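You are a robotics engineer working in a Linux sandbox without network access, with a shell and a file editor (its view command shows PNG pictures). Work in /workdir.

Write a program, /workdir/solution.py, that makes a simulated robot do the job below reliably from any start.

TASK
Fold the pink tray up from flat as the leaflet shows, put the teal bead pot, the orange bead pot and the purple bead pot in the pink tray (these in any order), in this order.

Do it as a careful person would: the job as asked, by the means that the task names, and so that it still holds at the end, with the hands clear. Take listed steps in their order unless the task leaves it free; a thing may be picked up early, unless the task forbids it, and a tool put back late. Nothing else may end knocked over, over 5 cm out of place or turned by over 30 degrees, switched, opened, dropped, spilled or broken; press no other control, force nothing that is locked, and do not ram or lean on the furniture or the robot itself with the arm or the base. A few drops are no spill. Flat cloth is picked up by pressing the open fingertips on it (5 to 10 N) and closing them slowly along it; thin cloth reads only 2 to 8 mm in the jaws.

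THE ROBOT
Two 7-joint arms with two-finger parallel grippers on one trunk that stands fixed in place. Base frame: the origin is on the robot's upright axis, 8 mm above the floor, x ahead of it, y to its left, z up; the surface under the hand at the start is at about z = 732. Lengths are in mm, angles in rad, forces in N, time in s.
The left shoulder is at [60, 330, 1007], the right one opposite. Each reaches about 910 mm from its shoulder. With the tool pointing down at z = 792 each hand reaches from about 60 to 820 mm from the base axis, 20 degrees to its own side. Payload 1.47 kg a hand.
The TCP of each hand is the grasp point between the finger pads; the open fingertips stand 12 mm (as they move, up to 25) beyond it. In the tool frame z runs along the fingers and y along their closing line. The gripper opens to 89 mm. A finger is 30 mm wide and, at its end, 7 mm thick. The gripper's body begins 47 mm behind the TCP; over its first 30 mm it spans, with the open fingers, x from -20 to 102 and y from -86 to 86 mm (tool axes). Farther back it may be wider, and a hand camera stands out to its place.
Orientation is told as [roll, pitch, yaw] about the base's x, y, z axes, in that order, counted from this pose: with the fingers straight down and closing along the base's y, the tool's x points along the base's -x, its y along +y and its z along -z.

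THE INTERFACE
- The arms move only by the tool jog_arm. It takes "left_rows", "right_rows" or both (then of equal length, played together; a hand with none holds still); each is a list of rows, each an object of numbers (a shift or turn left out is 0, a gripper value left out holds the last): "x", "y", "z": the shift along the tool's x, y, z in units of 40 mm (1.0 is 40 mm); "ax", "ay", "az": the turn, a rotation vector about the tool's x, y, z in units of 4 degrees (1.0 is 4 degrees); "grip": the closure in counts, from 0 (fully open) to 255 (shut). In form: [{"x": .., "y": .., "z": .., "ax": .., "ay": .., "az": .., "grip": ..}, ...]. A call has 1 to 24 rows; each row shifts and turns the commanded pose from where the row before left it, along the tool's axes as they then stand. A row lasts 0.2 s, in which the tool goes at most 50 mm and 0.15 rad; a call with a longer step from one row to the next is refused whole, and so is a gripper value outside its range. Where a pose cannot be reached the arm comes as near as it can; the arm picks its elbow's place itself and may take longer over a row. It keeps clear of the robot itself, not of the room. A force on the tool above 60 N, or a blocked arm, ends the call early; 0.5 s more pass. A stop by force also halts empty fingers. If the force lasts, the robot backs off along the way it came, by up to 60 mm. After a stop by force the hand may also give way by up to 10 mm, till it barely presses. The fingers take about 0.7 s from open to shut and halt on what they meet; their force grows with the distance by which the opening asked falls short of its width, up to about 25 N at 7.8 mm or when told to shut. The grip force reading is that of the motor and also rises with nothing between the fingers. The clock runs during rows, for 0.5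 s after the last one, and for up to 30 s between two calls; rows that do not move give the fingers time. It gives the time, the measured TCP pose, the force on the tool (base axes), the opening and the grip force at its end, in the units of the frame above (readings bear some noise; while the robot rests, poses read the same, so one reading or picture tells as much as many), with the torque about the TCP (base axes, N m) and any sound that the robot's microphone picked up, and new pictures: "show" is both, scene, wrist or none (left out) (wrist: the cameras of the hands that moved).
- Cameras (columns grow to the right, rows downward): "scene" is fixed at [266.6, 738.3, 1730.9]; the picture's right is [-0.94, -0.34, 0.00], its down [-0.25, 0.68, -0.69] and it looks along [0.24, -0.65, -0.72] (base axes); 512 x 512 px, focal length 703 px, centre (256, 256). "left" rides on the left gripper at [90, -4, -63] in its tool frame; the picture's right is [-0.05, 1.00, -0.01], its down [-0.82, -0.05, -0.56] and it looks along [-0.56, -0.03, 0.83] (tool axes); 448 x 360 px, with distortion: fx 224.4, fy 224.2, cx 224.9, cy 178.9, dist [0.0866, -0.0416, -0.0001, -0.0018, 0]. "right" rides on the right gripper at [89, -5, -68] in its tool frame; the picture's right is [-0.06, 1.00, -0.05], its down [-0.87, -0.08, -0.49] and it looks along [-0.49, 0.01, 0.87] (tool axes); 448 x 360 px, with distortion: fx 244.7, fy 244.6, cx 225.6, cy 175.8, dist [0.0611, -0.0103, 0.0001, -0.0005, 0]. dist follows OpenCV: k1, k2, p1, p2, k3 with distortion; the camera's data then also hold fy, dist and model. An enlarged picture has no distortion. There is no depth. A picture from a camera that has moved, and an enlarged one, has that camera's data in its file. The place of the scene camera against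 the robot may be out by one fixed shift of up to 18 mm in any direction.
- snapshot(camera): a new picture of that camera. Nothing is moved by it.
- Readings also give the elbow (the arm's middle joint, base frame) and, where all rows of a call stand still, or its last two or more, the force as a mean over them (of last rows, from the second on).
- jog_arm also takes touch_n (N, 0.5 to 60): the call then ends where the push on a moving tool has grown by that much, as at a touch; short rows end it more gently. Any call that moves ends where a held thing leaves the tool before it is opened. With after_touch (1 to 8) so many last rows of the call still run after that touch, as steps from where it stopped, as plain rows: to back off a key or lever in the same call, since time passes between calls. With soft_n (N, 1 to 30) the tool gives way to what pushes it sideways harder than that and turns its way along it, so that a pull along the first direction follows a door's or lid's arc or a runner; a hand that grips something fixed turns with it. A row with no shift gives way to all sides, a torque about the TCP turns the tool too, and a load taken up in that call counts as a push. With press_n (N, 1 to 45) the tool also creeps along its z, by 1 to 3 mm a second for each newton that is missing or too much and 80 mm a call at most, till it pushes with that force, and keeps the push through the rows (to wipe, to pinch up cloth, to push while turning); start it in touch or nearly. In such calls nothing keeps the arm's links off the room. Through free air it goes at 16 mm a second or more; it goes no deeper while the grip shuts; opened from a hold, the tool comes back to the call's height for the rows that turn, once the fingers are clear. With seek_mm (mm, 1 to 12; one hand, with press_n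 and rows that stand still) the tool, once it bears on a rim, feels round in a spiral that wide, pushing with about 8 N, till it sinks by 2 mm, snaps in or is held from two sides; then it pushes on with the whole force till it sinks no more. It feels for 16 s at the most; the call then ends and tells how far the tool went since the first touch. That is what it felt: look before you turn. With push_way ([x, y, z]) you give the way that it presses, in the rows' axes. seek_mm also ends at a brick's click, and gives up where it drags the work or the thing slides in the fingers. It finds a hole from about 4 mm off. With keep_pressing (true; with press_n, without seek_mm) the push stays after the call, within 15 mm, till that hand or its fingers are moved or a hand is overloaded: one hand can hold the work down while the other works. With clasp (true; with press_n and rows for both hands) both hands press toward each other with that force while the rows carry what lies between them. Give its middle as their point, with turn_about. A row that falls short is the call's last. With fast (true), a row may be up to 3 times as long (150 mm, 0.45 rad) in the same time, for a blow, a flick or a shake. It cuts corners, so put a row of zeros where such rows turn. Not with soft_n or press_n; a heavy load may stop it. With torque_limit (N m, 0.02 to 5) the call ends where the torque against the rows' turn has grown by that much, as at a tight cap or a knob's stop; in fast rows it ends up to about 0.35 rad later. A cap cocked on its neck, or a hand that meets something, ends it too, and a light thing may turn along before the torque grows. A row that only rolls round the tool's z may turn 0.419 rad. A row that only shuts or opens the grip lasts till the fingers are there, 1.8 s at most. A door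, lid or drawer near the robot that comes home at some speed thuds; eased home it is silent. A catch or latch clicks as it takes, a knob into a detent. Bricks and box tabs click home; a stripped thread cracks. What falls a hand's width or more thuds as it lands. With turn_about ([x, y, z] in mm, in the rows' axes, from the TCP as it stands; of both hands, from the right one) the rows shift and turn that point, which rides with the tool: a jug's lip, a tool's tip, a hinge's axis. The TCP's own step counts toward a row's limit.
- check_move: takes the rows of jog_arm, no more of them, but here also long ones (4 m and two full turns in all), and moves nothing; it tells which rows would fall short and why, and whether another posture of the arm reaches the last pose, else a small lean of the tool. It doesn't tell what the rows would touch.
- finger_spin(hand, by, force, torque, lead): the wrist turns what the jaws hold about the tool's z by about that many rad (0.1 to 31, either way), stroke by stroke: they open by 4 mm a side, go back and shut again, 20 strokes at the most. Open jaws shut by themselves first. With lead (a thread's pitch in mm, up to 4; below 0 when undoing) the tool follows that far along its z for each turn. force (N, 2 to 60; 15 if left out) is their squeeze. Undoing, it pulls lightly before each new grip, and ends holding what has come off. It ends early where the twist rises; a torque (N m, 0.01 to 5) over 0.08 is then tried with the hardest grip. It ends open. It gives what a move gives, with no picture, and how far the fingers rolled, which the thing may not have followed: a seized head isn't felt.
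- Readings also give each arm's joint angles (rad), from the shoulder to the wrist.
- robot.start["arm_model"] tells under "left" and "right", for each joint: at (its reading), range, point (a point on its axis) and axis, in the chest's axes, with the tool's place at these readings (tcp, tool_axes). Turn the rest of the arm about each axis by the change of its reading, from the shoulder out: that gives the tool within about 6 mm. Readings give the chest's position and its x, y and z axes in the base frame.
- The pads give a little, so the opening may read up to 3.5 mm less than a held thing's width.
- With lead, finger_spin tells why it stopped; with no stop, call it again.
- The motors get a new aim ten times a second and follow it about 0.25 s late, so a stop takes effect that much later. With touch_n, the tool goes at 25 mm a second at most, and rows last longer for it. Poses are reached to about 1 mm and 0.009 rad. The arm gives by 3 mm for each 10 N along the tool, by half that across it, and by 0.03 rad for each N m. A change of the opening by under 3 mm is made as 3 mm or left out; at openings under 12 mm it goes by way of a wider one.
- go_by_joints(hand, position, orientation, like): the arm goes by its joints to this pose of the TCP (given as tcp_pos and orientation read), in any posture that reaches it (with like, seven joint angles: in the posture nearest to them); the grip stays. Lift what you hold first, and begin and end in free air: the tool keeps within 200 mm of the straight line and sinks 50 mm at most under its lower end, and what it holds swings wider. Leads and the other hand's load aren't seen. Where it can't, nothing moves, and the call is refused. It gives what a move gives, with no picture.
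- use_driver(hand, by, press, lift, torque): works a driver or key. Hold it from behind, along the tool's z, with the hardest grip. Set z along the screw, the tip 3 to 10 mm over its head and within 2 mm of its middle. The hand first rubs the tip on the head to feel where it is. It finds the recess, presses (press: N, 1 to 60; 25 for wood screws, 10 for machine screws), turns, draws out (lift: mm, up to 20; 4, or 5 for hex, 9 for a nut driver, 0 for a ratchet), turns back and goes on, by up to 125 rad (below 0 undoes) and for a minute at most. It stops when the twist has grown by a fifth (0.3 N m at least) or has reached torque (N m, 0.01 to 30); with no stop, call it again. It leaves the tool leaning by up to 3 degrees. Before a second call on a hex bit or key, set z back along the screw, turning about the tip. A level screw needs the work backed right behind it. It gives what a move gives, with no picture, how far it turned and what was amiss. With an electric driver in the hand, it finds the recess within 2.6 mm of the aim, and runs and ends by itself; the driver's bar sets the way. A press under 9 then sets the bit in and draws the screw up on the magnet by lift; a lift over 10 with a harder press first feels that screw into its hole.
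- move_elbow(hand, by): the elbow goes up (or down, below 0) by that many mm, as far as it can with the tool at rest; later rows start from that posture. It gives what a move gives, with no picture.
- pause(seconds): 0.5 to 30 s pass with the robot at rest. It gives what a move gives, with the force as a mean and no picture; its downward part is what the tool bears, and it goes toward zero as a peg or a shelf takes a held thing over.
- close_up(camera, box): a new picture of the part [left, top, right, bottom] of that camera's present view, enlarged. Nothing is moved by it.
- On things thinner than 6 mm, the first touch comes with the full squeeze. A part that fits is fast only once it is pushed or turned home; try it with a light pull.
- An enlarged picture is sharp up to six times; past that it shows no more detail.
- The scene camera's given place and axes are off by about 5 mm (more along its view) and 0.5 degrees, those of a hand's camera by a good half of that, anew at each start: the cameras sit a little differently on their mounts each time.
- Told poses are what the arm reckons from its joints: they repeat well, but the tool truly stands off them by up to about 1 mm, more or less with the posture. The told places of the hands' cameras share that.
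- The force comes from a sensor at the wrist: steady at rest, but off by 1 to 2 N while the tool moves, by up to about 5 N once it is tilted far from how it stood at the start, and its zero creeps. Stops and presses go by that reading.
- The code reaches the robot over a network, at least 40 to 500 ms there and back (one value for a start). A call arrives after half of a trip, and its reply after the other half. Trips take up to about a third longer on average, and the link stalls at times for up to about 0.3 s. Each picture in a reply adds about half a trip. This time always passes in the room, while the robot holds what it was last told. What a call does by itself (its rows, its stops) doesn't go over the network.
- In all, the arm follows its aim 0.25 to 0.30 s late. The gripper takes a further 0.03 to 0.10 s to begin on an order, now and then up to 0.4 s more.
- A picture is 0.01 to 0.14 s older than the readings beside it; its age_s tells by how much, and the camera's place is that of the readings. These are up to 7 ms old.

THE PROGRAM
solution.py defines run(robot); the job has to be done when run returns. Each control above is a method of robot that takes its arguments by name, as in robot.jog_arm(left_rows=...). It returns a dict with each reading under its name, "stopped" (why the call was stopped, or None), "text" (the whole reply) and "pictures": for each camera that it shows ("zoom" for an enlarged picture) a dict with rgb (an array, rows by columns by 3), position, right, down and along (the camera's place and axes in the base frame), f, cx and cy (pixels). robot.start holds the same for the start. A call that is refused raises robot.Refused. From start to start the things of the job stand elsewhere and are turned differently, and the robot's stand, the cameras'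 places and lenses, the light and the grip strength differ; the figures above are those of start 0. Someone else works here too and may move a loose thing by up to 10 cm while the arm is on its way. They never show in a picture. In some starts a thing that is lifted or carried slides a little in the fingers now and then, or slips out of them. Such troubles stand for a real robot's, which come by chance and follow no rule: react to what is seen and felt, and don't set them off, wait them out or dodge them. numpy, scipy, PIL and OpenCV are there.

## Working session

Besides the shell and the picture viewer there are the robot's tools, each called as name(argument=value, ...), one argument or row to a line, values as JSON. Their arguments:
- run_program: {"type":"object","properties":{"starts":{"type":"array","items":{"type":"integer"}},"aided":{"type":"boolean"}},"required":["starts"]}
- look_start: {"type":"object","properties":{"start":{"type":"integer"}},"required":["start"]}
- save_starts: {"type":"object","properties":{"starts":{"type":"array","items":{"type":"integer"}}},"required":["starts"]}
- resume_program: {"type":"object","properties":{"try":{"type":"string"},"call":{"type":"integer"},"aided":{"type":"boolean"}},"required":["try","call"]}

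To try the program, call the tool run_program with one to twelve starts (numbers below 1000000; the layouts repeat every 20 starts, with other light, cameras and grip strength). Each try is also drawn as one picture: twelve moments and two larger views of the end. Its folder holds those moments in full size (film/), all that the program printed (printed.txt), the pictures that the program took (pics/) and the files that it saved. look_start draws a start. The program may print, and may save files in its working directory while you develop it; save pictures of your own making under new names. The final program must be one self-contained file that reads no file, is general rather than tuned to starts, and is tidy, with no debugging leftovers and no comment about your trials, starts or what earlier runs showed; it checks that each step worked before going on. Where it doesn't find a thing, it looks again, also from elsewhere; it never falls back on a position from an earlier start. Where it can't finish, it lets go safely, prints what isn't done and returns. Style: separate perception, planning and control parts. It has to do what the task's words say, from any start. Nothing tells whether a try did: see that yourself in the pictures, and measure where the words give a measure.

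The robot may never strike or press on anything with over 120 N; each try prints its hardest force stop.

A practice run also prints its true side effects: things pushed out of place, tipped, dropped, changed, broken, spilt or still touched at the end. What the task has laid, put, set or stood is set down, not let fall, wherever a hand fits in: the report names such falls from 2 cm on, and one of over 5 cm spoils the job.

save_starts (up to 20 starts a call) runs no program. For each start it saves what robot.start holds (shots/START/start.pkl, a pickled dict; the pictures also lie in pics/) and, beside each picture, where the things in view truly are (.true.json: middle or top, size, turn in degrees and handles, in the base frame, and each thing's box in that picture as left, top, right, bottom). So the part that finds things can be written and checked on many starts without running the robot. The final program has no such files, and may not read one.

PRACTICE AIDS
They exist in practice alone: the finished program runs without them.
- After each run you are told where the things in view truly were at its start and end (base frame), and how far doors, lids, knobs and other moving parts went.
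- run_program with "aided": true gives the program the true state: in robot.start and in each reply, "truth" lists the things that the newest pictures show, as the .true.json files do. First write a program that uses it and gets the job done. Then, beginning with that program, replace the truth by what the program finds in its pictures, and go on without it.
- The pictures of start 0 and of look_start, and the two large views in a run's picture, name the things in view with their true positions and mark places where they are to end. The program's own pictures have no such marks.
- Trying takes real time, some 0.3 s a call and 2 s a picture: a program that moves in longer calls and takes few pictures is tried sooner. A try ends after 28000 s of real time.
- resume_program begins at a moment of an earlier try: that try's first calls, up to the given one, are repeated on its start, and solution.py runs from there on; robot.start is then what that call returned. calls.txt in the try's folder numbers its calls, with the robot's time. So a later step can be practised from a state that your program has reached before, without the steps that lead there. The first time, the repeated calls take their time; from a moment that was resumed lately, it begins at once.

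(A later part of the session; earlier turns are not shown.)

run_program(
  starts=[200,221,242,263,284,305,326,347,368,389],
)

```text
start 200: the program ran to its end; ended at 619 s after 361 calls; force stops 0; side effects: none; picture: runs/077_start200/film.png
truly, at the start (base frame, mm): pink tray middle [575.0, 68.0, 732.0], turned 65.0 degrees; bead pot middle [626.0, -194.0, 762.0], turned -170.0 degrees; pink tray inside top [572.0, 70.0, 733.0], turned 65.0 degrees; bead pot middle [591.0, -268.0, 762.0], turned 69.0 degrees; bead pot middle [529.0, -314.0, 762.0], turned -66.0 degrees; pink tray back wall middle [501.0, 102.0, 732.0], turned to -0.0 degrees (shut 90.0, open 0.0); pink tray right back ear middle [552.0, 209.0, 732.0], turned to -0.0 degrees (shut 90.0, open 0.0); pink tray left back ear middle [453.0, -7.0, 732.0], turned to 0.0 degrees (shut 90.0, open 0.0); spray bottle middle [656.0, -493.0, 866.0], turned -91.0 degrees; pink tray right outer wall middle [625.0, 176.0, 732.0], turned to 0.0 degrees (shut 90.0, open 0.0); pink tray left outer wall middle [526.0, -40.0, 732.0], turned to 0.0 degrees (shut 90.0, open 0.0); pink tray right wall top middle [636.0, 199.0, 732.0], turned to -0.0 degrees (shut 90.0, open 0.0); pink tray left wall top middle [515.0, -63.0, 732.0], turned to -0.0 degrees (shut 90.0, open 0.0); pot board middle [582.0, -260.0, 737.0], turned 144.0 degrees; pink tray right inner wall middle [646.0, 222.0, 732.0], turned to -0.0 degrees (shut 90.0, open 0.0); pink tray left inner wall middle [505.0, -86.0, 732.0], turned to -0.0 degrees (shut 90.0, open 0.0)
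truly, at the end (base frame, mm): pink tray middle [472.0, 101.0, 732.0], turned 91.0 degrees; bead pot middle [470.0, 155.0, 752.0], turned -169.0 degrees; pink tray inside top [468.0, 101.0, 733.0], turned 91.0 degrees; bead pot middle [471.0, 101.0, 752.0], turned 85.0 degrees; bead pot middle [471.0, 48.0, 752.0], turned -65.0 degrees; pink tray left wall top middle [473.0, 7.0, 779.0], turned to 89.2 degrees (shut 90.0, open 0.0); pink tray right wall top middle [471.0, 195.0, 779.0], turned to 90.0 degrees (shut 90.0, open 0.0); pink tray left outer wall middle [473.0, 5.0, 756.0], turned to 89.4 degrees (shut 90.0, open 0.0); pink tray left inner wall middle [473.0, 9.0, 756.0], turned to 91.3 degrees (shut 90.0, open 0.0); pink tray right outer wall middle [471.0, 197.0, 756.0], turned to 89.4 degrees (shut 90.0, open 0.0); pink tray right inner wall middle [471.0, 192.0, 756.0], turned to 89.1 degrees (shut 90.0, open 0.0); pink tray left back ear middle [439.0, 7.0, 754.0], turned to 89.5 degrees (shut 90.0, open 0.0); pink tray left front ear middle [506.0, 8.0, 754.0], turned to 89.5 degrees (shut 90.0, open 0.0); pink tray right back ear middle [437.0, 194.0, 754.0], turned to 89.5 degrees (shut 90.0, open 0.0); pink tray right front ear middle [504.0, 195.0, 754.0], turned to 89.5 degrees (shut 90.0, open 0.0); pink tray back wall middle [413.0, 100.0, 756.0], turned to 89.2 degrees (shut 90.0, open 0.0)
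truly, parts that move: pink tray back wall turns from 90 (shut) to 0 (open) degrees: -0 at the start, -0 to 135.7 on the way, 89.2 at the end; pink tray right back ear turns from 90 (shut) to 0 (open) degrees: -0 at the start, -0.1 to 118.5 on the way, 89.5 at the end; pink tray left back ear turns from 90 (shut) to 0 (open) degrees: 0 at the start, -0.1 to 122.6 on the way, 89.5 at the end; pink tray right outer wall turns from 90 (shut) to 0 (open) degrees: 0 at the start, 0 to 90.6 on the way, 89.4 at the end; pink tray left outer wall turns from 90 (shut) to 0 (open) degrees: 0 at the start, 0 to 90.6 on the way, 89.4 at the end; pink tray right wall top turns from 90 (shut) to 0 (open) degrees: -0 at the start, -0 to 102.3 on the way, 90 at the end; pink tray left wall top turns from 90 (shut) to 0 (open) degrees: -0 at the start, -0 to 100.7 on the way, 89.2 at the end; pink tray right inner wall turns from 90 (shut) to 0 (open) degrees: -0 at the start, -0 to 106 on the way, 89.1 at the end
The tray is folded and the three pots are in it.

start 221: the program ran to its end; ended at 799 s after 389 calls; force stops 0; side effects: none; picture: runs/077_start221/film.png
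truly, at the start (base frame, mm): pink tray middle [429.0, 90.0, 742.0], turned -109.0 degrees; bead pot middle [452.0, -106.0, 771.0], turned 94.0 degrees; pink tray inside top [433.0, 89.0, 743.0], turned -109.0 degrees; bead pot middle [434.0, -188.0, 771.0], turned 171.0 degrees; bead pot middle [454.0, -258.0, 770.0], turned -139.0 degrees; pink tray back wall middle [506.0, 63.0, 742.0], turned to -0.0 degrees (shut 90.0, open 0.0); gift tray leaflet middle [671.0, 170.0, 874.0], turned -95.0 degrees; pink tray left outer wall middle [469.0, 202.0, 742.0], turned to -0.0 degrees (shut 90.0, open 0.0); pink tray front wall middle [352.0, 117.0, 742.0], turned to -0.0 degrees (shut 90.0, open 0.0); pot board middle [448.0, -185.0, 748.0], turned -177.0 degrees; pink tray left back ear middle [544.0, 175.0, 742.0], turned to 0.0 degrees (shut 90.0, open 0.0); pink tray left wall top middle [477.0, 226.0, 742.0], turned to 0.0 degrees (shut 90.0, open 0.0); pink tray left front ear middle [393.0, 229.0, 742.0], turned to -0.0 degrees (shut 90.0, open 0.0); pink tray right outer wall middle [389.0, -22.0, 742.0], turned to -0.1 degrees (shut 90.0, open 0.0); pink tray left inner wall middle [485.0, 249.0, 742.0], turned to 0.0 degrees (shut 90.0, open 0.0); pink tray right back ear middle [465.0, -49.0, 742.0], turned to -0.0 degrees (shut 90.0, open 0.0)
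truly, at the end (base frame, mm): pink tray middle [377.0, 170.0, 742.0], turned -91.0 degrees; bead pot middle [378.0, 225.0, 759.0], turned 90.0 degrees; pink tray inside top [381.0, 170.0, 743.0], turned -91.0 degrees; bead pot middle [377.0, 172.0, 759.0], turned 167.0 degrees; bead pot middle [375.0, 117.0, 759.0], turned -143.0 degrees; pink tray right wall top middle [374.0, 76.0, 788.0], turned to 88.5 degrees (shut 90.0, open 0.0); pink tray left wall top middle [379.0, 264.0, 788.0], turned to 89.5 degrees (shut 90.0, open 0.0); pink tray right outer wall middle [374.0, 74.0, 765.0], turned to 89.4 degrees (shut 90.0, open 0.0); pink tray right inner wall middle [374.0, 78.0, 766.0], turned to 92.1 degrees (shut 90.0, open 0.0); pink tray left outer wall middle [379.0, 266.0, 765.0], turned to 89.4 degrees (shut 90.0, open 0.0); pink tray left inner wall middle [379.0, 261.0, 766.0], turned to 89.6 degrees (shut 90.0, open 0.0); pink tray right back ear middle [408.0, 75.0, 764.0], turned to 89.5 degrees (shut 90.0, open 0.0); pink tray right front ear middle [341.0, 77.0, 764.0], turned to 89.5 degrees (shut 90.0, open 0.0); pink tray left back ear middle [412.0, 263.0, 764.0], turned to 89.5 degrees (shut 90.0, open 0.0); pink tray left front ear middle [346.0, 264.0, 764.0], turned to 89.5 degrees (shut 90.0, open 0.0); pink tray back wall middle [435.0, 168.0, 765.0], turned to 89.2 degrees (shut 90.0, open 0.0)
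truly, parts that move: pink tray back wall turns from 90 (shut) to 0 (open) degrees: -0 at the start, -0 to 136.2 on the way, 89.2 at the end; pink tray left outer wall turns from 90 (shut) to 0 (open) degrees: -0 at the start, -0 to 90.6 on the way, 89.4 at the end; pink tray front wall turns from 90 (shut) to 0 (open) degrees: -0 at the start, -0 to 135.8 on the way, 89.2 at the end; pink tray left back ear turns from 90 (shut) to 0 (open) degrees: 0 at the start, -0.3 to 119.8 on the way, 89.5 at the end; pink tray left wall top turns from 90 (shut) to 0 (open) degrees: 0 at the start, 0 to 99.9 on the way, 89.5 at the end; pink tray left front ear turns from 90 (shut) to 0 (open) degrees: -0 at the start, -0.2 to 119.7 on the way, 89.5 at the end; pink tray right outer wall turns from 90 (shut) to 0 (open) degrees: -0.1 at the start, -0.1 to 90.6 on the way, 89.4 at the end; pink tray left inner wall turns from 90 (shut) to 0 (open) degrees: 0 at the start, 0 to 106 on the way, 89.6 at the end
The tray is folded and the three pots are in it.

start 242: the program ran to its end; ended at 678 s after 361 calls; force stops 0; side effects: none; picture: runs/077_start242/film.png
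truly, at the start (base frame, mm): pink tray middle [557.0, 157.0, 750.0], turned 160.0 degrees; bead pot middle [685.0, -247.0, 777.0], turned -78.0 degrees; pink tray inside top [556.0, 153.0, 751.0], turned 160.0 degrees; bead pot middle [595.0, -190.0, 777.0], turned -42.0 degrees; bead pot middle [525.0, -144.0, 777.0], turned -179.0 degrees; pink tray right outer wall middle [446.0, 197.0, 750.0], turned to 0.0 degrees (shut 90.0, open 0.0); pink tray right wall top middle [422.0, 206.0, 750.0], turned to -0.0 degrees (shut 90.0, open 0.0); pink tray right inner wall middle [398.0, 215.0, 750.0], turned to -0.0 degrees (shut 90.0, open 0.0); pink tray right back ear middle [418.0, 122.0, 750.0], turned to -0.0 degrees (shut 90.0, open 0.0); pink tray right front ear middle [473.0, 273.0, 750.0], turned to -0.0 degrees (shut 90.0, open 0.0); pink tray back wall middle [529.0, 80.0, 750.0], turned to -0.0 degrees (shut 90.0, open 0.0); pink tray front wall middle [585.0, 233.0, 750.0], turned to -0.0 degrees (shut 90.0, open 0.0); bottle of distilled water middle [519.0, -413.0, 844.0], turned 41.0 degrees; pot board middle [601.0, -194.0, 754.0], turned 66.0 degrees; pink tray left outer wall middle [669.0, 116.0, 750.0], turned to 0.0 degrees (shut 90.0, open 0.0); pink tray left back ear middle [641.0, 41.0, 750.0], turned to 0.0 degrees (shut 90.0, open 0.0)
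truly, at the end (base frame, mm): pink tray middle [472.0, 138.0, 750.0], turned 91.0 degrees; bead pot middle [472.0, 83.0, 767.0], turned -77.0 degrees; pink tray inside top [468.0, 138.0, 751.0], turned 91.0 degrees; bead pot middle [471.0, 138.0, 767.0], turned -42.0 degrees; bead pot middle [472.0, 192.0, 767.0], turned -177.0 degrees; pink tray right wall top middle [470.0, 232.0, 796.0], turned to 89.7 degrees (shut 90.0, open 0.0); pink tray left wall top middle [475.0, 44.0, 796.0], turned to 88.8 degrees (shut 90.0, open 0.0); pink tray right outer wall middle [470.0, 234.0, 773.0], turned to 89.4 degrees (shut 90.0, open 0.0); pink tray left outer wall middle [475.0, 42.0, 773.0], turned to 89.4 degrees (shut 90.0, open 0.0); pink tray right inner wall middle [470.0, 229.0, 773.0], turned to 89.4 degrees (shut 90.0, open 0.0); pink tray left inner wall middle [475.0, 47.0, 773.0], turned to 91.7 degrees (shut 90.0, open 0.0); pink tray right back ear middle [437.0, 231.0, 771.0], turned to 89.5 degrees (shut 90.0, open 0.0); pink tray right front ear middle [504.0, 233.0, 771.0], turned to 89.5 degrees (shut 90.0, open 0.0); pink tray left back ear middle [441.0, 44.0, 771.0], turned to 89.5 degrees (shut 90.0, open 0.0); pink tray left front ear middle [508.0, 45.0, 771.0], turned to 89.5 degrees (shut 90.0, open 0.0); pink tray back wall middle [414.0, 137.0, 773.0], turned to 89.2 degrees (shut 90.0, open 0.0)
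truly, parts that move: pink tray right outer wall turns from 90 (shut) to 0 (open) degrees: 0 at the start, 0 to 90.6 on the way, 89.4 at the end; pink tray right wall top turns from 90 (shut) to 0 (open) degrees: -0 at the start, -0 to 103.5 on the way, 89.7 at the end; pink tray right inner wall turns from 90 (shut) to 0 (open) degrees: -0 at the start, -0 to 105 on the way, 89.4 at the end; pink tray right back ear turns from 90 (shut) to 0 (open) degrees: -0 at the start, -0.1 to 120.9 on the way, 89.5 at the end; pink tray right front ear turns from 90 (shut) to 0 (open) degrees: -0 at the start, -0.3 to 121.6 on the way, 89.5 at the end; pink tray back wall turns from 90 (shut) to 0 (open) degrees: -0 at the start, -0 to 135.8 on the way, 89.2 at the end; pink tray front wall turns from 90 (shut) to 0 (open) degrees: -0 at the start, -0 to 136.2 on the way, 89.2 at the end; pink tray left outer wall turns from 90 (shut) to 0 (open) degrees: 0 at the start, 0 to 90.5 on the way, 89.4 at the end
The tray is folded and the three pots are in it.

start 263: the program ran to its end; ended at 603 s after 358 calls; force stops 0; side effects: none; picture: runs/077_start263/film.png
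truly, at the start (base frame, mm): pink tray middle [485.0, 144.0, 744.0], turned -62.0 degrees; bead pot middle [470.0, -168.0, 774.0], turned 100.0 degrees; pink tray inside top [489.0, 146.0, 745.0], turned -62.0 degrees; bead pot middle [539.0, -216.0, 774.0], turned -63.0 degrees; bead pot middle [612.0, -247.0, 774.0], turned -69.0 degrees; pot board middle [535.0, -203.0, 749.0], turned -125.0 degrees; pink tray front wall middle [413.0, 105.0, 744.0], turned to -0.0 degrees (shut 90.0, open 0.0); pink tray left outer wall middle [429.0, 249.0, 744.0], turned to 0.0 degrees (shut 90.0, open 0.0); pink tray left front ear middle [359.0, 211.0, 744.0], turned to -0.0 degrees (shut 90.0, open 0.0); pink tray left wall top middle [418.0, 271.0, 744.0], turned to -0.0 degrees (shut 90.0, open 0.0); pink tray left inner wall middle [406.0, 293.0, 744.0], turned to -0.0 degrees (shut 90.0, open 0.0); pink tray right front ear middle [471.0, 1.0, 744.0], turned to -0.0 degrees (shut 90.0, open 0.0); pink tray back wall middle [557.0, 182.0, 744.0], turned to -0.0 degrees (shut 90.0, open 0.0); pink tray left back ear middle [500.0, 286.0, 744.0], turned to 0.0 degrees (shut 90.0, open 0.0); pink tray right inner wall middle [565.0, -6.0, 744.0], turned to -0.0 degrees (shut 90.0, open 0.0); pink tray right outer wall middle [541.0, 39.0, 744.0], turned to 0.0 degrees (shut 90.0, open 0.0)
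truly, at the end (base frame, mm): pink tray middle [470.0, 145.0, 744.0], turned -88.0 degrees; bead pot middle [470.0, 200.0, 764.0], turned 102.0 degrees; pink tray inside top [474.0, 145.0, 745.0], turned -88.0 degrees; bead pot middle [472.0, 147.0, 764.0], turned -91.0 degrees; bead pot middle [470.0, 91.0, 764.0], turned -67.0 degrees; pink tray right wall top middle [473.0, 51.0, 790.0], turned to 89.0 degrees (shut 90.0, open 0.0); pink tray left wall top middle [467.0, 239.0, 790.0], turned to 88.4 degrees (shut 90.0, open 0.0); pink tray right outer wall middle [473.0, 49.0, 768.0], turned to 89.4 degrees (shut 90.0, open 0.0); pink tray right inner wall middle [473.0, 54.0, 768.0], turned to 91.6 degrees (shut 90.0, open 0.0); pink tray left outer wall middle [467.0, 241.0, 768.0], turned to 89.4 degrees (shut 90.0, open 0.0); pink tray left inner wall middle [467.0, 236.0, 768.0], turned to 90.7 degrees (shut 90.0, open 0.0); pink tray right front ear middle [439.0, 50.0, 766.0], turned to 89.5 degrees (shut 90.0, open 0.0); pink tray right back ear middle [506.0, 53.0, 766.0], turned to 89.5 degrees (shut 90.0, open 0.0); pink tray left back ear middle [500.0, 240.0, 766.0], turned to 89.5 degrees (shut 90.0, open 0.0); pink tray left front ear middle [433.0, 238.0, 766.0], turned to 89.5 degrees (shut 90.0, open 0.0); pink tray front wall middle [411.0, 143.0, 767.0], turned to 89.2 degrees (shut 90.0, open 0.0)
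truly, parts that move: pink tray front wall turns from 90 (shut) to 0 (open) degrees: -0 at the start, -0 to 135.8 on the way, 89.2 at the end; pink tray left outer wall turns from 90 (shut) to 0 (open) degrees: 0 at the start, 0 to 90.6 on the way, 89.4 at the end; pink tray left front ear turns from 90 (shut) to 0 (open) degrees: -0 at the start, -0.2 to 118.6 on the way, 89.5 at the end; pink tray left wall top turns from 90 (shut) to 0 (open) degrees: -0 at the start, -0 to 100.3 on the way, 88.4 at the end; pink tray left inner wall turns from 90 (shut) to 0 (open) degrees: -0 at the start, -0 to 106.7 on the way, 90.7 at the end; pink tray right front ear turns from 90 (shut) to 0 (open) degrees: -0 at the start, -0.1 to 118.9 on the way, 89.5 at the end; pink tray back wall turns from 90 (shut) to 0 (open) degrees: -0 at the start, -0 to 135.9 on the way, 89.2 at the end; pink tray left back ear turns from 90 (shut) to 0 (open) degrees: 0 at the start, -0.3 to 118.8 on the way, 89.5 at the end
The tray is folded and the three pots are in it.

start 284: the program ran to its end; ended at 962 s after 617 calls; force stops 0; side effects: none; picture: runs/077_start284/film.png
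truly, at the start (base frame, mm): pink tray middle [485.0, 154.0, 743.0], turned -90.0 degrees; bead pot middle [376.0, -142.0, 773.0], turned -54.0 degrees; pink tray inside top [489.0, 154.0, 744.0], turned -90.0 degrees; bead pot middle [452.0, -140.0, 773.0], turned -89.0 degrees; bead pot middle [543.0, -145.0, 773.0], turned -119.0 degrees; pink tray left outer wall middle [484.0, 273.0, 743.0], turned to 0.0 degrees (shut 90.0, open 0.0); pink tray front wall middle [403.0, 154.0, 743.0], turned to -0.0 degrees (shut 90.0, open 0.0); pink tray left front ear middle [404.0, 273.0, 743.0], turned to -0.0 degrees (shut 90.0, open 0.0); pink tray left wall top middle [484.0, 298.0, 743.0], turned to -0.0 degrees (shut 90.0, open 0.0); pink tray back wall middle [566.0, 154.0, 743.0], turned to -0.0 degrees (shut 90.0, open 0.0); pink tray left back ear middle [564.0, 273.0, 743.0], turned to 0.0 degrees (shut 90.0, open 0.0); pink tray left inner wall middle [484.0, 323.0, 743.0], turned to -0.0 degrees (shut 90.0, open 0.0); pink tray right outer wall middle [485.0, 35.0, 743.0], turned to 0.0 degrees (shut 90.0, open 0.0); pink tray right front ear middle [405.0, 35.0, 743.0], turned to -0.0 degrees (shut 90.0, open 0.0); gift tray leaflet middle [730.0, 207.0, 875.0], turned -94.0 degrees; pink tray right back ear middle [565.0, 35.0, 743.0], turned to -0.0 degrees (shut 90.0, open 0.0)
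truly, at the end (base frame, mm): pink tray middle [447.0, 157.0, 743.0], turned -87.0 degrees; bead pot middle [447.0, 155.0, 763.0], turned -51.0 degrees; pink tray inside top [451.0, 157.0, 744.0], turned -87.0 degrees; bead pot middle [445.0, 210.0, 763.0], turned -42.0 degrees; bead pot middle [449.0, 101.0, 763.0], turned -116.0 degrees; pink tray left wall top middle [443.0, 251.0, 789.0], turned to 88.7 degrees (shut 90.0, open 0.0); pink tray right wall top middle [451.0, 64.0, 789.0], turned to 89.1 degrees (shut 90.0, open 0.0); pink tray left outer wall middle [442.0, 253.0, 767.0], turned to 89.4 degrees (shut 90.0, open 0.0); pink tray left inner wall middle [443.0, 248.0, 767.0], turned to 90.4 degrees (shut 90.0, open 0.0); pink tray right outer wall middle [451.0, 61.0, 767.0], turned to 89.4 degrees (shut 90.0, open 0.0); pink tray right inner wall middle [451.0, 66.0, 767.0], turned to 91.5 degrees (shut 90.0, open 0.0); pink tray left front ear middle [409.0, 249.0, 765.0], turned to 89.5 degrees (shut 90.0, open 0.0); pink tray left back ear middle [476.0, 252.0, 765.0], turned to 89.5 degrees (shut 90.0, open 0.0); pink tray right front ear middle [418.0, 62.0, 765.0], turned to 89.5 degrees (shut 90.0, open 0.0); pink tray right back ear middle [484.0, 65.0, 765.0], turned to 89.5 degrees (shut 90.0, open 0.0); pink tray front wall middle [388.0, 155.0, 766.0], turned to 89.2 degrees (shut 90.0, open 0.0)
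truly, parts that move: pink tray left outer wall turns from 90 (shut) to 0 (open) degrees: 0 at the start, 0 to 90.6 on the way, 89.4 at the end; pink tray front wall turns from 90 (shut) to 0 (open) degrees: -0 at the start, -0 to 136 on the way, 89.2 at the end; pink tray left front ear turns from 90 (shut) to 0 (open) degrees: -0 at the start, -0.1 to 119.5 on the way, 89.5 at the end; pink tray left wall top turns from 90 (shut) to 0 (open) degrees: -0 at the start, -0 to 99.6 on the way, 88.7 at the end; pink tray back wall turns from 90 (shut) to 0 (open) degrees: -0 at the start, -0 to 136.2 on the way, 89.2 at the end; pink tray left back ear turns from 90 (shut) to 0 (open) degrees: 0 at the start, -0.2 to 121.1 on the way, 89.5 at the end; pink tray left inner wall turns from 90 (shut) to 0 (open) degrees: -0 at the start, -0 to 106.8 on the way, 90.4 at the end; pink tray right outer wall turns from 90 (shut) to 0 (open) degrees: 0 at the start, 0 to 90.5 on the way, 89.4 at the end
The tray is folded and the three pots are in it.

start 305: the program ran to its end; ended at 787 s after 359 calls; force stops 0; side effects: none; picture: runs/077_start305/film.png
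truly, at the start (base frame, mm): pink tray middle [430.0, 145.0, 750.0], turned -62.0 degrees; bead pot middle [317.0, -108.0, 778.0], turned -174.0 degrees; pink tray inside top [434.0, 147.0, 751.0], turned -62.0 degrees; bead pot middle [363.0, -156.0, 778.0], turned -101.0 degrees; bead pot middle [436.0, -188.0, 778.0], turned 134.0 degrees; pot board middle [371.0, -148.0, 755.0], turned -127.0 degrees; pink tray back wall middle [502.0, 184.0, 750.0], turned to -0.0 degrees (shut 90.0, open 0.0); pink tray front wall middle [359.0, 106.0, 750.0], turned to -0.0 degrees (shut 90.0, open 0.0); pink tray left outer wall middle [374.0, 250.0, 750.0], turned to 0.0 degrees (shut 90.0, open 0.0); pink tray right outer wall middle [487.0, 40.0, 750.0], turned to 0.0 degrees (shut 90.0, open 0.0); pink tray left back ear middle [444.0, 288.0, 750.0], turned to 0.0 degrees (shut 90.0, open 0.0); pink tray left wall top middle [362.0, 272.0, 750.0], turned to -0.0 degrees (shut 90.0, open 0.0); pink tray left front ear middle [304.0, 212.0, 750.0], turned to -0.0 degrees (shut 90.0, open 0.0); pink tray right back ear middle [557.0, 79.0, 750.0], turned to -0.0 degrees (shut 90.0, open 0.0); pink tray right wall top middle [499.0, 18.0, 750.0], turned to -0.0 degrees (shut 90.0, open 0.0); pink tray right front ear middle [416.0, 3.0, 750.0], turned to -0.0 degrees (shut 90.0, open 0.0)
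truly, at the end (base frame, mm): pink tray middle [416.0, 198.0, 750.0], turned -89.0 degrees; bead pot middle [415.0, 251.0, 768.0], turned 172.0 degrees; pink tray inside top [420.0, 198.0, 751.0], turned -89.0 degrees; bead pot middle [415.0, 197.0, 768.0], turned -115.0 degrees; bead pot middle [415.0, 144.0, 768.0], turned 135.0 degrees; pink tray left wall top middle [415.0, 292.0, 796.0], turned to 88.7 degrees (shut 90.0, open 0.0); pink tray right wall top middle [418.0, 104.0, 796.0], turned to 89.6 degrees (shut 90.0, open 0.0); pink tray left outer wall middle [415.0, 294.0, 773.0], turned to 89.4 degrees (shut 90.0, open 0.0); pink tray left inner wall middle [415.0, 289.0, 773.0], turned to 90.4 degrees (shut 90.0, open 0.0); pink tray right outer wall middle [418.0, 102.0, 773.0], turned to 89.4 degrees (shut 90.0, open 0.0); pink tray right inner wall middle [418.0, 106.0, 773.0], turned to 90.9 degrees (shut 90.0, open 0.0); pink tray left front ear middle [381.0, 291.0, 772.0], turned to 89.5 degrees (shut 90.0, open 0.0); pink tray left back ear middle [448.0, 292.0, 772.0], turned to 89.5 degrees (shut 90.0, open 0.0); pink tray right front ear middle [384.0, 104.0, 772.0], turned to 89.5 degrees (shut 90.0, open 0.0); pink tray right back ear middle [451.0, 105.0, 772.0], turned to 89.5 degrees (shut 90.0, open 0.0); pink tray front wall middle [357.0, 197.0, 773.0], turned to 89.2 degrees (shut 90.0, open 0.0)
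truly, parts that move: pink tray back wall turns from 90 (shut) to 0 (open) degrees: -0 at the start, -0 to 136.1 on the way, 89.2 at the end; pink tray front wall turns from 90 (shut) to 0 (open) degrees: -0 at the start, -0 to 135.7 on the way, 89.2 at the end; pink tray left outer wall turns from 90 (shut) to 0 (open) degrees: 0 at the start, 0 to 90.6 on the way, 89.4 at the end; pink tray right outer wall turns from 90 (shut) to 0 (open) degrees: 0 at the start, 0 to 90.6 on the way, 89.4 at the end; pink tray left back ear turns from 90 (shut) to 0 (open) degrees: 0 at the start, -0.3 to 119.6 on the way, 89.5 at the end; pink tray left wall top turns from 90 (shut) to 0 (open) degrees: -0 at the start, -0 to 102.3 on the way, 88.7 at the end; pink tray left front ear turns from 90 (shut) to 0 (open) degrees: -0 at the start, -0.2 to 118.7 on the way, 89.5 at the end; pink tray right back ear turns from 90 (shut) to 0 (open) degrees: -0 at the start, -0.2 to 118.3 on the way, 89.5 at the end
The tray is folded and the three pots are in it.

start 326: the program ran to its end; ended at 609 s after 361 calls; force stops 0; side effects: none; picture: runs/077_start326/film.png
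truly, at the start (base frame, mm): pink tray middle [644.0, 171.0, 742.0], turned 69.0 degrees; bead pot middle [469.0, -139.0, 770.0], turned 138.0 degrees; pink tray inside top [640.0, 173.0, 743.0], turned 69.0 degrees; bead pot middle [465.0, -204.0, 770.0], turned 91.0 degrees; bead pot middle [451.0, -295.0, 770.0], turned 28.0 degrees; pot board middle [465.0, -213.0, 747.0], turned 177.0 degrees; glue bottle middle [428.0, -429.0, 829.0], turned -115.0 degrees; pink tray back wall middle [567.0, 200.0, 742.0], turned to -0.0 degrees (shut 90.0, open 0.0); pink tray left back ear middle [527.0, 88.0, 742.0], turned to 0.0 degrees (shut 90.0, open 0.0); pink tray right back ear middle [611.0, 311.0, 742.0], turned to -0.0 degrees (shut 90.0, open 0.0); pink tray left inner wall middle [584.0, 13.0, 742.0], turned to -0.0 degrees (shut 90.0, open 0.0); pink tray left outer wall middle [602.0, 60.0, 742.0], turned to 0.0 degrees (shut 90.0, open 0.0); pink tray left wall top middle [593.0, 36.0, 742.0], turned to -0.0 degrees (shut 90.0, open 0.0); bottle of distilled water middle [664.0, -415.0, 837.0], turned 72.0 degrees; pink tray right outer wall middle [686.0, 283.0, 742.0], turned to 0.0 degrees (shut 90.0, open 0.0); pink tray right wall top middle [695.0, 306.0, 742.0], turned to -0.0 degrees (shut 90.0, open 0.0)
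truly, at the end (base frame, mm): pink tray middle [503.0, 122.0, 742.0], turned 87.0 degrees; bead pot middle [506.0, 177.0, 761.0], turned 136.0 degrees; pink tray inside top [499.0, 122.0, 743.0], turned 87.0 degrees; bead pot middle [503.0, 123.0, 761.0], turned 89.0 degrees; bead pot middle [500.0, 69.0, 761.0], turned 25.0 degrees; pink tray left wall top middle [498.0, 29.0, 788.0], turned to 88.6 degrees (shut 90.0, open 0.0); pink tray right wall top middle [507.0, 216.0, 788.0], turned to 88.6 degrees (shut 90.0, open 0.0); pink tray left outer wall middle [498.0, 26.0, 765.0], turned to 89.4 degrees (shut 90.0, open 0.0); pink tray right outer wall middle [508.0, 218.0, 765.0], turned to 89.4 degrees (shut 90.0, open 0.0); pink tray left inner wall middle [499.0, 31.0, 766.0], turned to 92.0 degrees (shut 90.0, open 0.0); pink tray right inner wall middle [507.0, 213.0, 766.0], turned to 90.5 degrees (shut 90.0, open 0.0); pink tray left back ear middle [465.0, 30.0, 764.0], turned to 89.5 degrees (shut 90.0, open 0.0); pink tray left front ear middle [532.0, 27.0, 764.0], turned to 89.5 degrees (shut 90.0, open 0.0); pink tray right back ear middle [474.0, 217.0, 764.0], turned to 89.5 degrees (shut 90.0, open 0.0); pink tray right front ear middle [541.0, 214.0, 764.0], turned to 89.5 degrees (shut 90.0, open 0.0); pink tray back wall middle [444.0, 125.0, 765.0], turned to 89.3 degrees (shut 90.0, open 0.0)
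truly, parts that move: pink tray back wall turns from 90 (shut) to 0 (open) degrees: -0 at the start, -0 to 135.7 on the way, 89.3 at the end; pink tray left back ear turns from 90 (shut) to 0 (open) degrees: 0 at the start, -0.1 to 123.5 on the way, 89.5 at the end; pink tray right back ear turns from 90 (shut) to 0 (open) degrees: -0 at the start, -0.2 to 117.4 on the way, 89.5 at the end; pink tray left inner wall turns from 90 (shut) to 0 (open) degrees: -0 at the start, -0 to 106.7 on the way, 92 at the end; pink tray left outer wall turns from 90 (shut) to 0 (open) degrees: 0 at the start, 0 to 90.6 on the way, 89.4 at the end; pink tray left wall top turns from 90 (shut) to 0 (open) degrees: -0 at the start, -0 to 99.9 on the way, 88.6 at the end; pink tray right outer wall turns from 90 (shut) to 0 (open) degrees: 0 at the start, 0 to 90.5 on the way, 89.4 at the end; pink tray right wall top turns from 90 (shut) to 0 (open) degrees: -0 at the start, -0 to 100.5 on the way, 88.6 at the end
The tray is folded and the three pots are in it.

start 347: the program ran to its end; ended at 664 s after 360 calls; force stops 0; side effects: none; picture: runs/077_start347/film.png
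truly, at the start (base frame, mm): pink tray middle [585.0, 98.0, 736.0], turned -87.0 degrees; bead pot middle [564.0, -162.0, 766.0], turned 33.0 degrees; pink tray inside top [589.0, 99.0, 737.0], turned -87.0 degrees; bead pot middle [589.0, -242.0, 766.0], turned 52.0 degrees; bead pot middle [583.0, -318.0, 766.0], turned 117.0 degrees; bottle of distilled water middle [474.0, -459.0, 831.0], turned -75.0 degrees; pot board middle [583.0, -239.0, 742.0], turned -171.0 degrees; pink tray right front ear middle [512.0, -24.0, 736.0], turned to -0.0 degrees (shut 90.0, open 0.0); pink tray front wall middle [504.0, 94.0, 736.0], turned to -0.0 degrees (shut 90.0, open 0.0); pink tray left front ear middle [499.0, 213.0, 736.0], turned to -0.0 degrees (shut 90.0, open 0.0); pink tray right inner wall middle [594.0, -71.0, 736.0], turned to -0.0 degrees (shut 90.0, open 0.0); pink tray right wall top middle [593.0, -46.0, 736.0], turned to -0.0 degrees (shut 90.0, open 0.0); pink tray right outer wall middle [592.0, -20.0, 736.0], turned to 0.0 degrees (shut 90.0, open 0.0); pink tray left outer wall middle [579.0, 217.0, 736.0], turned to 0.0 degrees (shut 90.0, open 0.0); pink tray left wall top middle [578.0, 243.0, 736.0], turned to -0.0 degrees (shut 90.0, open 0.0); pink tray left inner wall middle [576.0, 267.0, 736.0], turned to -0.0 degrees (shut 90.0, open 0.0)
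truly, at the end (base frame, mm): pink tray middle [489.0, 132.0, 736.0], turned -89.0 degrees; bead pot middle [489.0, 186.0, 756.0], turned 33.0 degrees; pink tray inside top [493.0, 132.0, 737.0], turned -89.0 degrees; bead pot middle [487.0, 132.0, 756.0], turned 52.0 degrees; bead pot middle [489.0, 77.0, 756.0], turned 117.0 degrees; pink tray left wall top middle [488.0, 226.0, 782.0], turned to 89.4 degrees (shut 90.0, open 0.0); pink tray right wall top middle [490.0, 38.0, 782.0], turned to 89.8 degrees (shut 90.0, open 0.0); pink tray left outer wall middle [488.0, 228.0, 760.0], turned to 89.4 degrees (shut 90.0, open 0.0); pink tray right outer wall middle [490.0, 36.0, 760.0], turned to 89.4 degrees (shut 90.0, open 0.0); pink tray left inner wall middle [488.0, 223.0, 760.0], turned to 89.7 degrees (shut 90.0, open 0.0); pink tray right inner wall middle [490.0, 40.0, 760.0], turned to 90.8 degrees (shut 90.0, open 0.0); pink tray left back ear middle [521.0, 226.0, 758.0], turned to 89.5 degrees (shut 90.0, open 0.0); pink tray right front ear middle [456.0, 38.0, 758.0], turned to 89.5 degrees (shut 90.0, open 0.0); pink tray left front ear middle [455.0, 225.0, 758.0], turned to 89.5 degrees (shut 90.0, open 0.0); pink tray right back ear middle [523.0, 39.0, 758.0], turned to 89.5 degrees (shut 90.0, open 0.0); pink tray back wall middle [548.0, 132.0, 759.0], turned to 89.2 degrees (shut 90.0, open 0.0)
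truly, parts that move: pink tray right front ear turns from 90 (shut) to 0 (open) degrees: -0 at the start, -0.1 to 122.1 on the way, 89.5 at the end; pink tray front wall turns from 90 (shut) to 0 (open) degrees: -0 at the start, -0 to 135.5 on the way, 89.2 at the end; pink tray left front ear turns from 90 (shut) to 0 (open) degrees: -0 at the start, -0 to 118.6 on the way, 89.5 at the end; pink tray right inner wall turns from 90 (shut) to 0 (open) degrees: -0 at the start, -0 to 106.4 on the way, 90.8 at the end; pink tray right wall top turns from 90 (shut) to 0 (open) degrees: -0 at the start, -0 to 98.6 on the way, 89.8 at the end; pink tray right outer wall turns from 90 (shut) to 0 (open) degrees: 0 at the start, 0 to 90.5 on the way, 89.4 at the end; pink tray left outer wall turns from 90 (shut) to 0 (open) degrees: 0 at the start, 0 to 90.6 on the way, 89.4 at the end; pink tray left wall top turns from 90 (shut) to 0 (open) degrees: -0 at the start, -0 to 99.2 on the way, 89.4 at the end
The tray is folded and the three pots are in it.

start 368: the program ran to its end; ended at 648 s after 361 calls; force stops 0; side effects: none; picture: runs/077_start368/film.png
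truly, at the start (base frame, mm): pink tray middle [440.0, 89.0, 743.0], turned -105.0 degrees; bead pot middle [417.0, -173.0, 773.0], turned -101.0 degrees; pink tray inside top [444.0, 88.0, 744.0], turned -105.0 degrees; bead pot middle [421.0, -241.0, 773.0], turned -143.0 degrees; bead pot middle [405.0, -318.0, 773.0], turned 119.0 degrees; pot board middle [409.0, -246.0, 749.0], turned -179.0 degrees; pink tray left outer wall middle [471.0, 204.0, 743.0], turned to 0.0 degrees (shut 90.0, open 0.0); pink tray front wall middle [361.0, 110.0, 743.0], turned to -0.0 degrees (shut 90.0, open 0.0); pink tray left wall top middle [477.0, 229.0, 743.0], turned to -0.0 degrees (shut 90.0, open 0.0); pink tray left front ear middle [394.0, 225.0, 743.0], turned to -0.0 degrees (shut 90.0, open 0.0); pink tray back wall middle [519.0, 68.0, 743.0], turned to -0.0 degrees (shut 90.0, open 0.0); pink tray left back ear middle [548.0, 183.0, 743.0], turned to 0.0 degrees (shut 90.0, open 0.0); pink tray left inner wall middle [484.0, 253.0, 743.0], turned to -0.0 degrees (shut 90.0, open 0.0); bottle of distilled water middle [536.0, -508.0, 838.0], turned 179.0 degrees; pink tray right outer wall middle [409.0, -26.0, 743.0], turned to 0.0 degrees (shut 90.0, open 0.0); pink tray right front ear middle [332.0, -5.0, 743.0], turned to -0.0 degrees (shut 90.0, open 0.0)
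truly, at the end (base frame, mm): pink tray middle [416.0, 126.0, 743.0], turned -90.0 degrees; bead pot middle [415.0, 179.0, 763.0], turned -101.0 degrees; pink tray inside top [420.0, 126.0, 744.0], turned -90.0 degrees; bead pot middle [414.0, 125.0, 763.0], turned -143.0 degrees; bead pot middle [415.0, 72.0, 763.0], turned 119.0 degrees; pink tray left wall top middle [416.0, 220.0, 790.0], turned to 88.3 degrees (shut 90.0, open 0.0); pink tray right wall top middle [416.0, 33.0, 790.0], turned to 88.5 degrees (shut 90.0, open 0.0); pink tray left outer wall middle [416.0, 222.0, 767.0], turned to 89.4 degrees (shut 90.0, open 0.0); pink tray left inner wall middle [416.0, 218.0, 767.0], turned to 92.2 degrees (shut 90.0, open 0.0); pink tray right outer wall middle [416.0, 30.0, 767.0], turned to 89.4 degrees (shut 90.0, open 0.0); pink tray right inner wall middle [416.0, 35.0, 767.0], turned to 92.1 degrees (shut 90.0, open 0.0); pink tray left front ear middle [382.0, 220.0, 765.0], turned to 89.5 degrees (shut 90.0, open 0.0); pink tray left back ear middle [449.0, 220.0, 765.0], turned to 89.5 degrees (shut 90.0, open 0.0); pink tray right front ear middle [382.0, 33.0, 765.0], turned to 89.5 degrees (shut 90.0, open 0.0); pink tray right back ear middle [449.0, 33.0, 765.0], turned to 89.5 degrees (shut 90.0, open 0.0); pink tray front wall middle [357.0, 126.0, 767.0], turned to 89.2 degrees (shut 90.0, open 0.0)
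truly, parts that move: pink tray left outer wall turns from 90 (shut) to 0 (open) degrees: 0 at the start, 0 to 90.6 on the way, 89.4 at the end; pink tray front wall turns from 90 (shut) to 0 (open) degrees: -0 at the start, -0 to 135.6 on the way, 89.2 at the end; pink tray left wall top turns from 90 (shut) to 0 (open) degrees: -0 at the start, -0 to 102.5 on the way, 88.3 at the end; pink tray left front ear turns from 90 (shut) to 0 (open) degrees: -0 at the start, -0.2 to 119.3 on the way, 89.5 at the end; pink tray back wall turns from 90 (shut) to 0 (open) degrees: -0 at the start, -0 to 136 on the way, 89.2 at the end; pink tray left back ear turns from 90 (shut) to 0 (open) degrees: 0 at the start, -0.3 to 119.4 on the way, 89.5 at the end; pink tray left inner wall turns from 90 (shut) to 0 (open) degrees: -0 at the start, -0 to 104.7 on the way, 92.2 at the end; pink tray right outer wall turns from 90 (shut) to 0 (open) degrees: 0 at the start, 0 to 90.6 on the way, 89.4 at the end
The tray is folded and the three pots are in it.

start 389: the program ran to its end; ended at 684 s after 358 calls; force stops 0; side effects: none; picture: runs/077_start389/film.png
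truly, at the start (base frame, mm): pink tray middle [508.0, 134.0, 739.0], turned -77.0 degrees; bead pot middle [568.0, -211.0, 768.0], turned 92.0 degrees; pink tray inside top [512.0, 135.0, 740.0], turned -77.0 degrees; bead pot middle [532.0, -283.0, 768.0], turned -56.0 degrees; bead pot middle [501.0, -345.0, 768.0], turned -178.0 degrees; pot board middle [542.0, -273.0, 743.0], turned 155.0 degrees; pink tray front wall middle [428.0, 115.0, 739.0], turned to -0.0 degrees (shut 90.0, open 0.0); pink tray right front ear middle [457.0, 0.0, 739.0], turned to -0.0 degrees (shut 90.0, open 0.0); pink tray right outer wall middle [535.0, 18.0, 739.0], turned to 0.0 degrees (shut 90.0, open 0.0); pink tray right wall top middle [541.0, -7.0, 739.0], turned to -0.0 degrees (shut 90.0, open 0.0); pink tray right inner wall middle [547.0, -31.0, 739.0], turned to -0.0 degrees (shut 90.0, open 0.0); pink tray back wall middle [587.0, 153.0, 739.0], turned to -0.0 degrees (shut 90.0, open 0.0); pink tray left front ear middle [402.0, 231.0, 739.0], turned to -0.0 degrees (shut 90.0, open 0.0); pink tray right back ear middle [613.0, 37.0, 739.0], turned to -0.0 degrees (shut 90.0, open 0.0); pink tray left outer wall middle [480.0, 249.0, 739.0], turned to 0.0 degrees (shut 90.0, open 0.0); pink tray left wall top middle [474.0, 274.0, 739.0], turned to -0.0 degrees (shut 90.0, open 0.0)
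truly, at the end (base frame, mm): pink tray middle [473.0, 92.0, 739.0], turned -88.0 degrees; bead pot middle [469.0, 145.0, 759.0], turned 95.0 degrees; pink tray inside top [477.0, 92.0, 740.0], turned -88.0 degrees; bead pot middle [473.0, 91.0, 759.0], turned -53.0 degrees; bead pot middle [473.0, 37.0, 759.0], turned -176.0 degrees; pink tray left wall top middle [469.0, 185.0, 785.0], turned to 88.5 degrees (shut 90.0, open 0.0); pink tray right wall top middle [477.0, -2.0, 785.0], turned to 89.3 degrees (shut 90.0, open 0.0); pink tray left outer wall middle [469.0, 188.0, 762.0], turned to 89.4 degrees (shut 90.0, open 0.0); pink tray right outer wall middle [477.0, -4.0, 762.0], turned to 89.4 degrees (shut 90.0, open 0.0); pink tray left inner wall middle [469.0, 182.0, 762.0], turned to 90.6 degrees (shut 90.0, open 0.0); pink tray right inner wall middle [477.0, 0.0, 762.0], turned to 91.2 degrees (shut 90.0, open 0.0); pink tray left back ear middle [502.0, 187.0, 761.0], turned to 89.5 degrees (shut 90.0, open 0.0); pink tray left front ear middle [435.0, 184.0, 761.0], turned to 89.5 degrees (shut 90.0, open 0.0); pink tray right front ear middle [443.0, -3.0, 761.0], turned to 89.5 degrees (shut 90.0, open 0.0); pink tray right back ear middle [510.0, -1.0, 761.0], turned to 89.5 degrees (shut 90.0, open 0.0); pink tray back wall middle [532.0, 94.0, 762.0], turned to 89.1 degrees (shut 90.0, open 0.0)
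truly, parts that move: pink tray front wall turns from 90 (shut) to 0 (open) degrees: -0 at the start, -0 to 135.7 on the way, 89.1 at the end; pink tray right front ear turns from 90 (shut) to 0 (open) degrees: -0 at the start, -0.1 to 119.3 on the way, 89.5 at the end; pink tray right outer wall turns from 90 (shut) to 0 (open) degrees: 0 at the start, 0 to 90.5 on the way, 89.4 at the end; pink tray right wall top turns from 90 (shut) to 0 (open) degrees: -0 at the start, -0 to 100.6 on the way, 89.3 at the end; pink tray right inner wall turns from 90 (shut) to 0 (open) degrees: -0 at the start, -0 to 106.2 on the way, 91.2 at the end; pink tray back wall turns from 90 (shut) to 0 (open) degrees: -0 at the start, -0 to 136.3 on the way, 89.1 at the end; pink tray left front ear turns from 90 (shut) to 0 (open) degrees: -0 at the start, -0.1 to 118.6 on the way, 89.5 at the end; pink tray right back ear turns from 90 (shut) to 0 (open) degrees: -0 at the start, -0.2 to 118.1 on the way, 89.5 at the end
The tray is folded and the three pots are in it.
```

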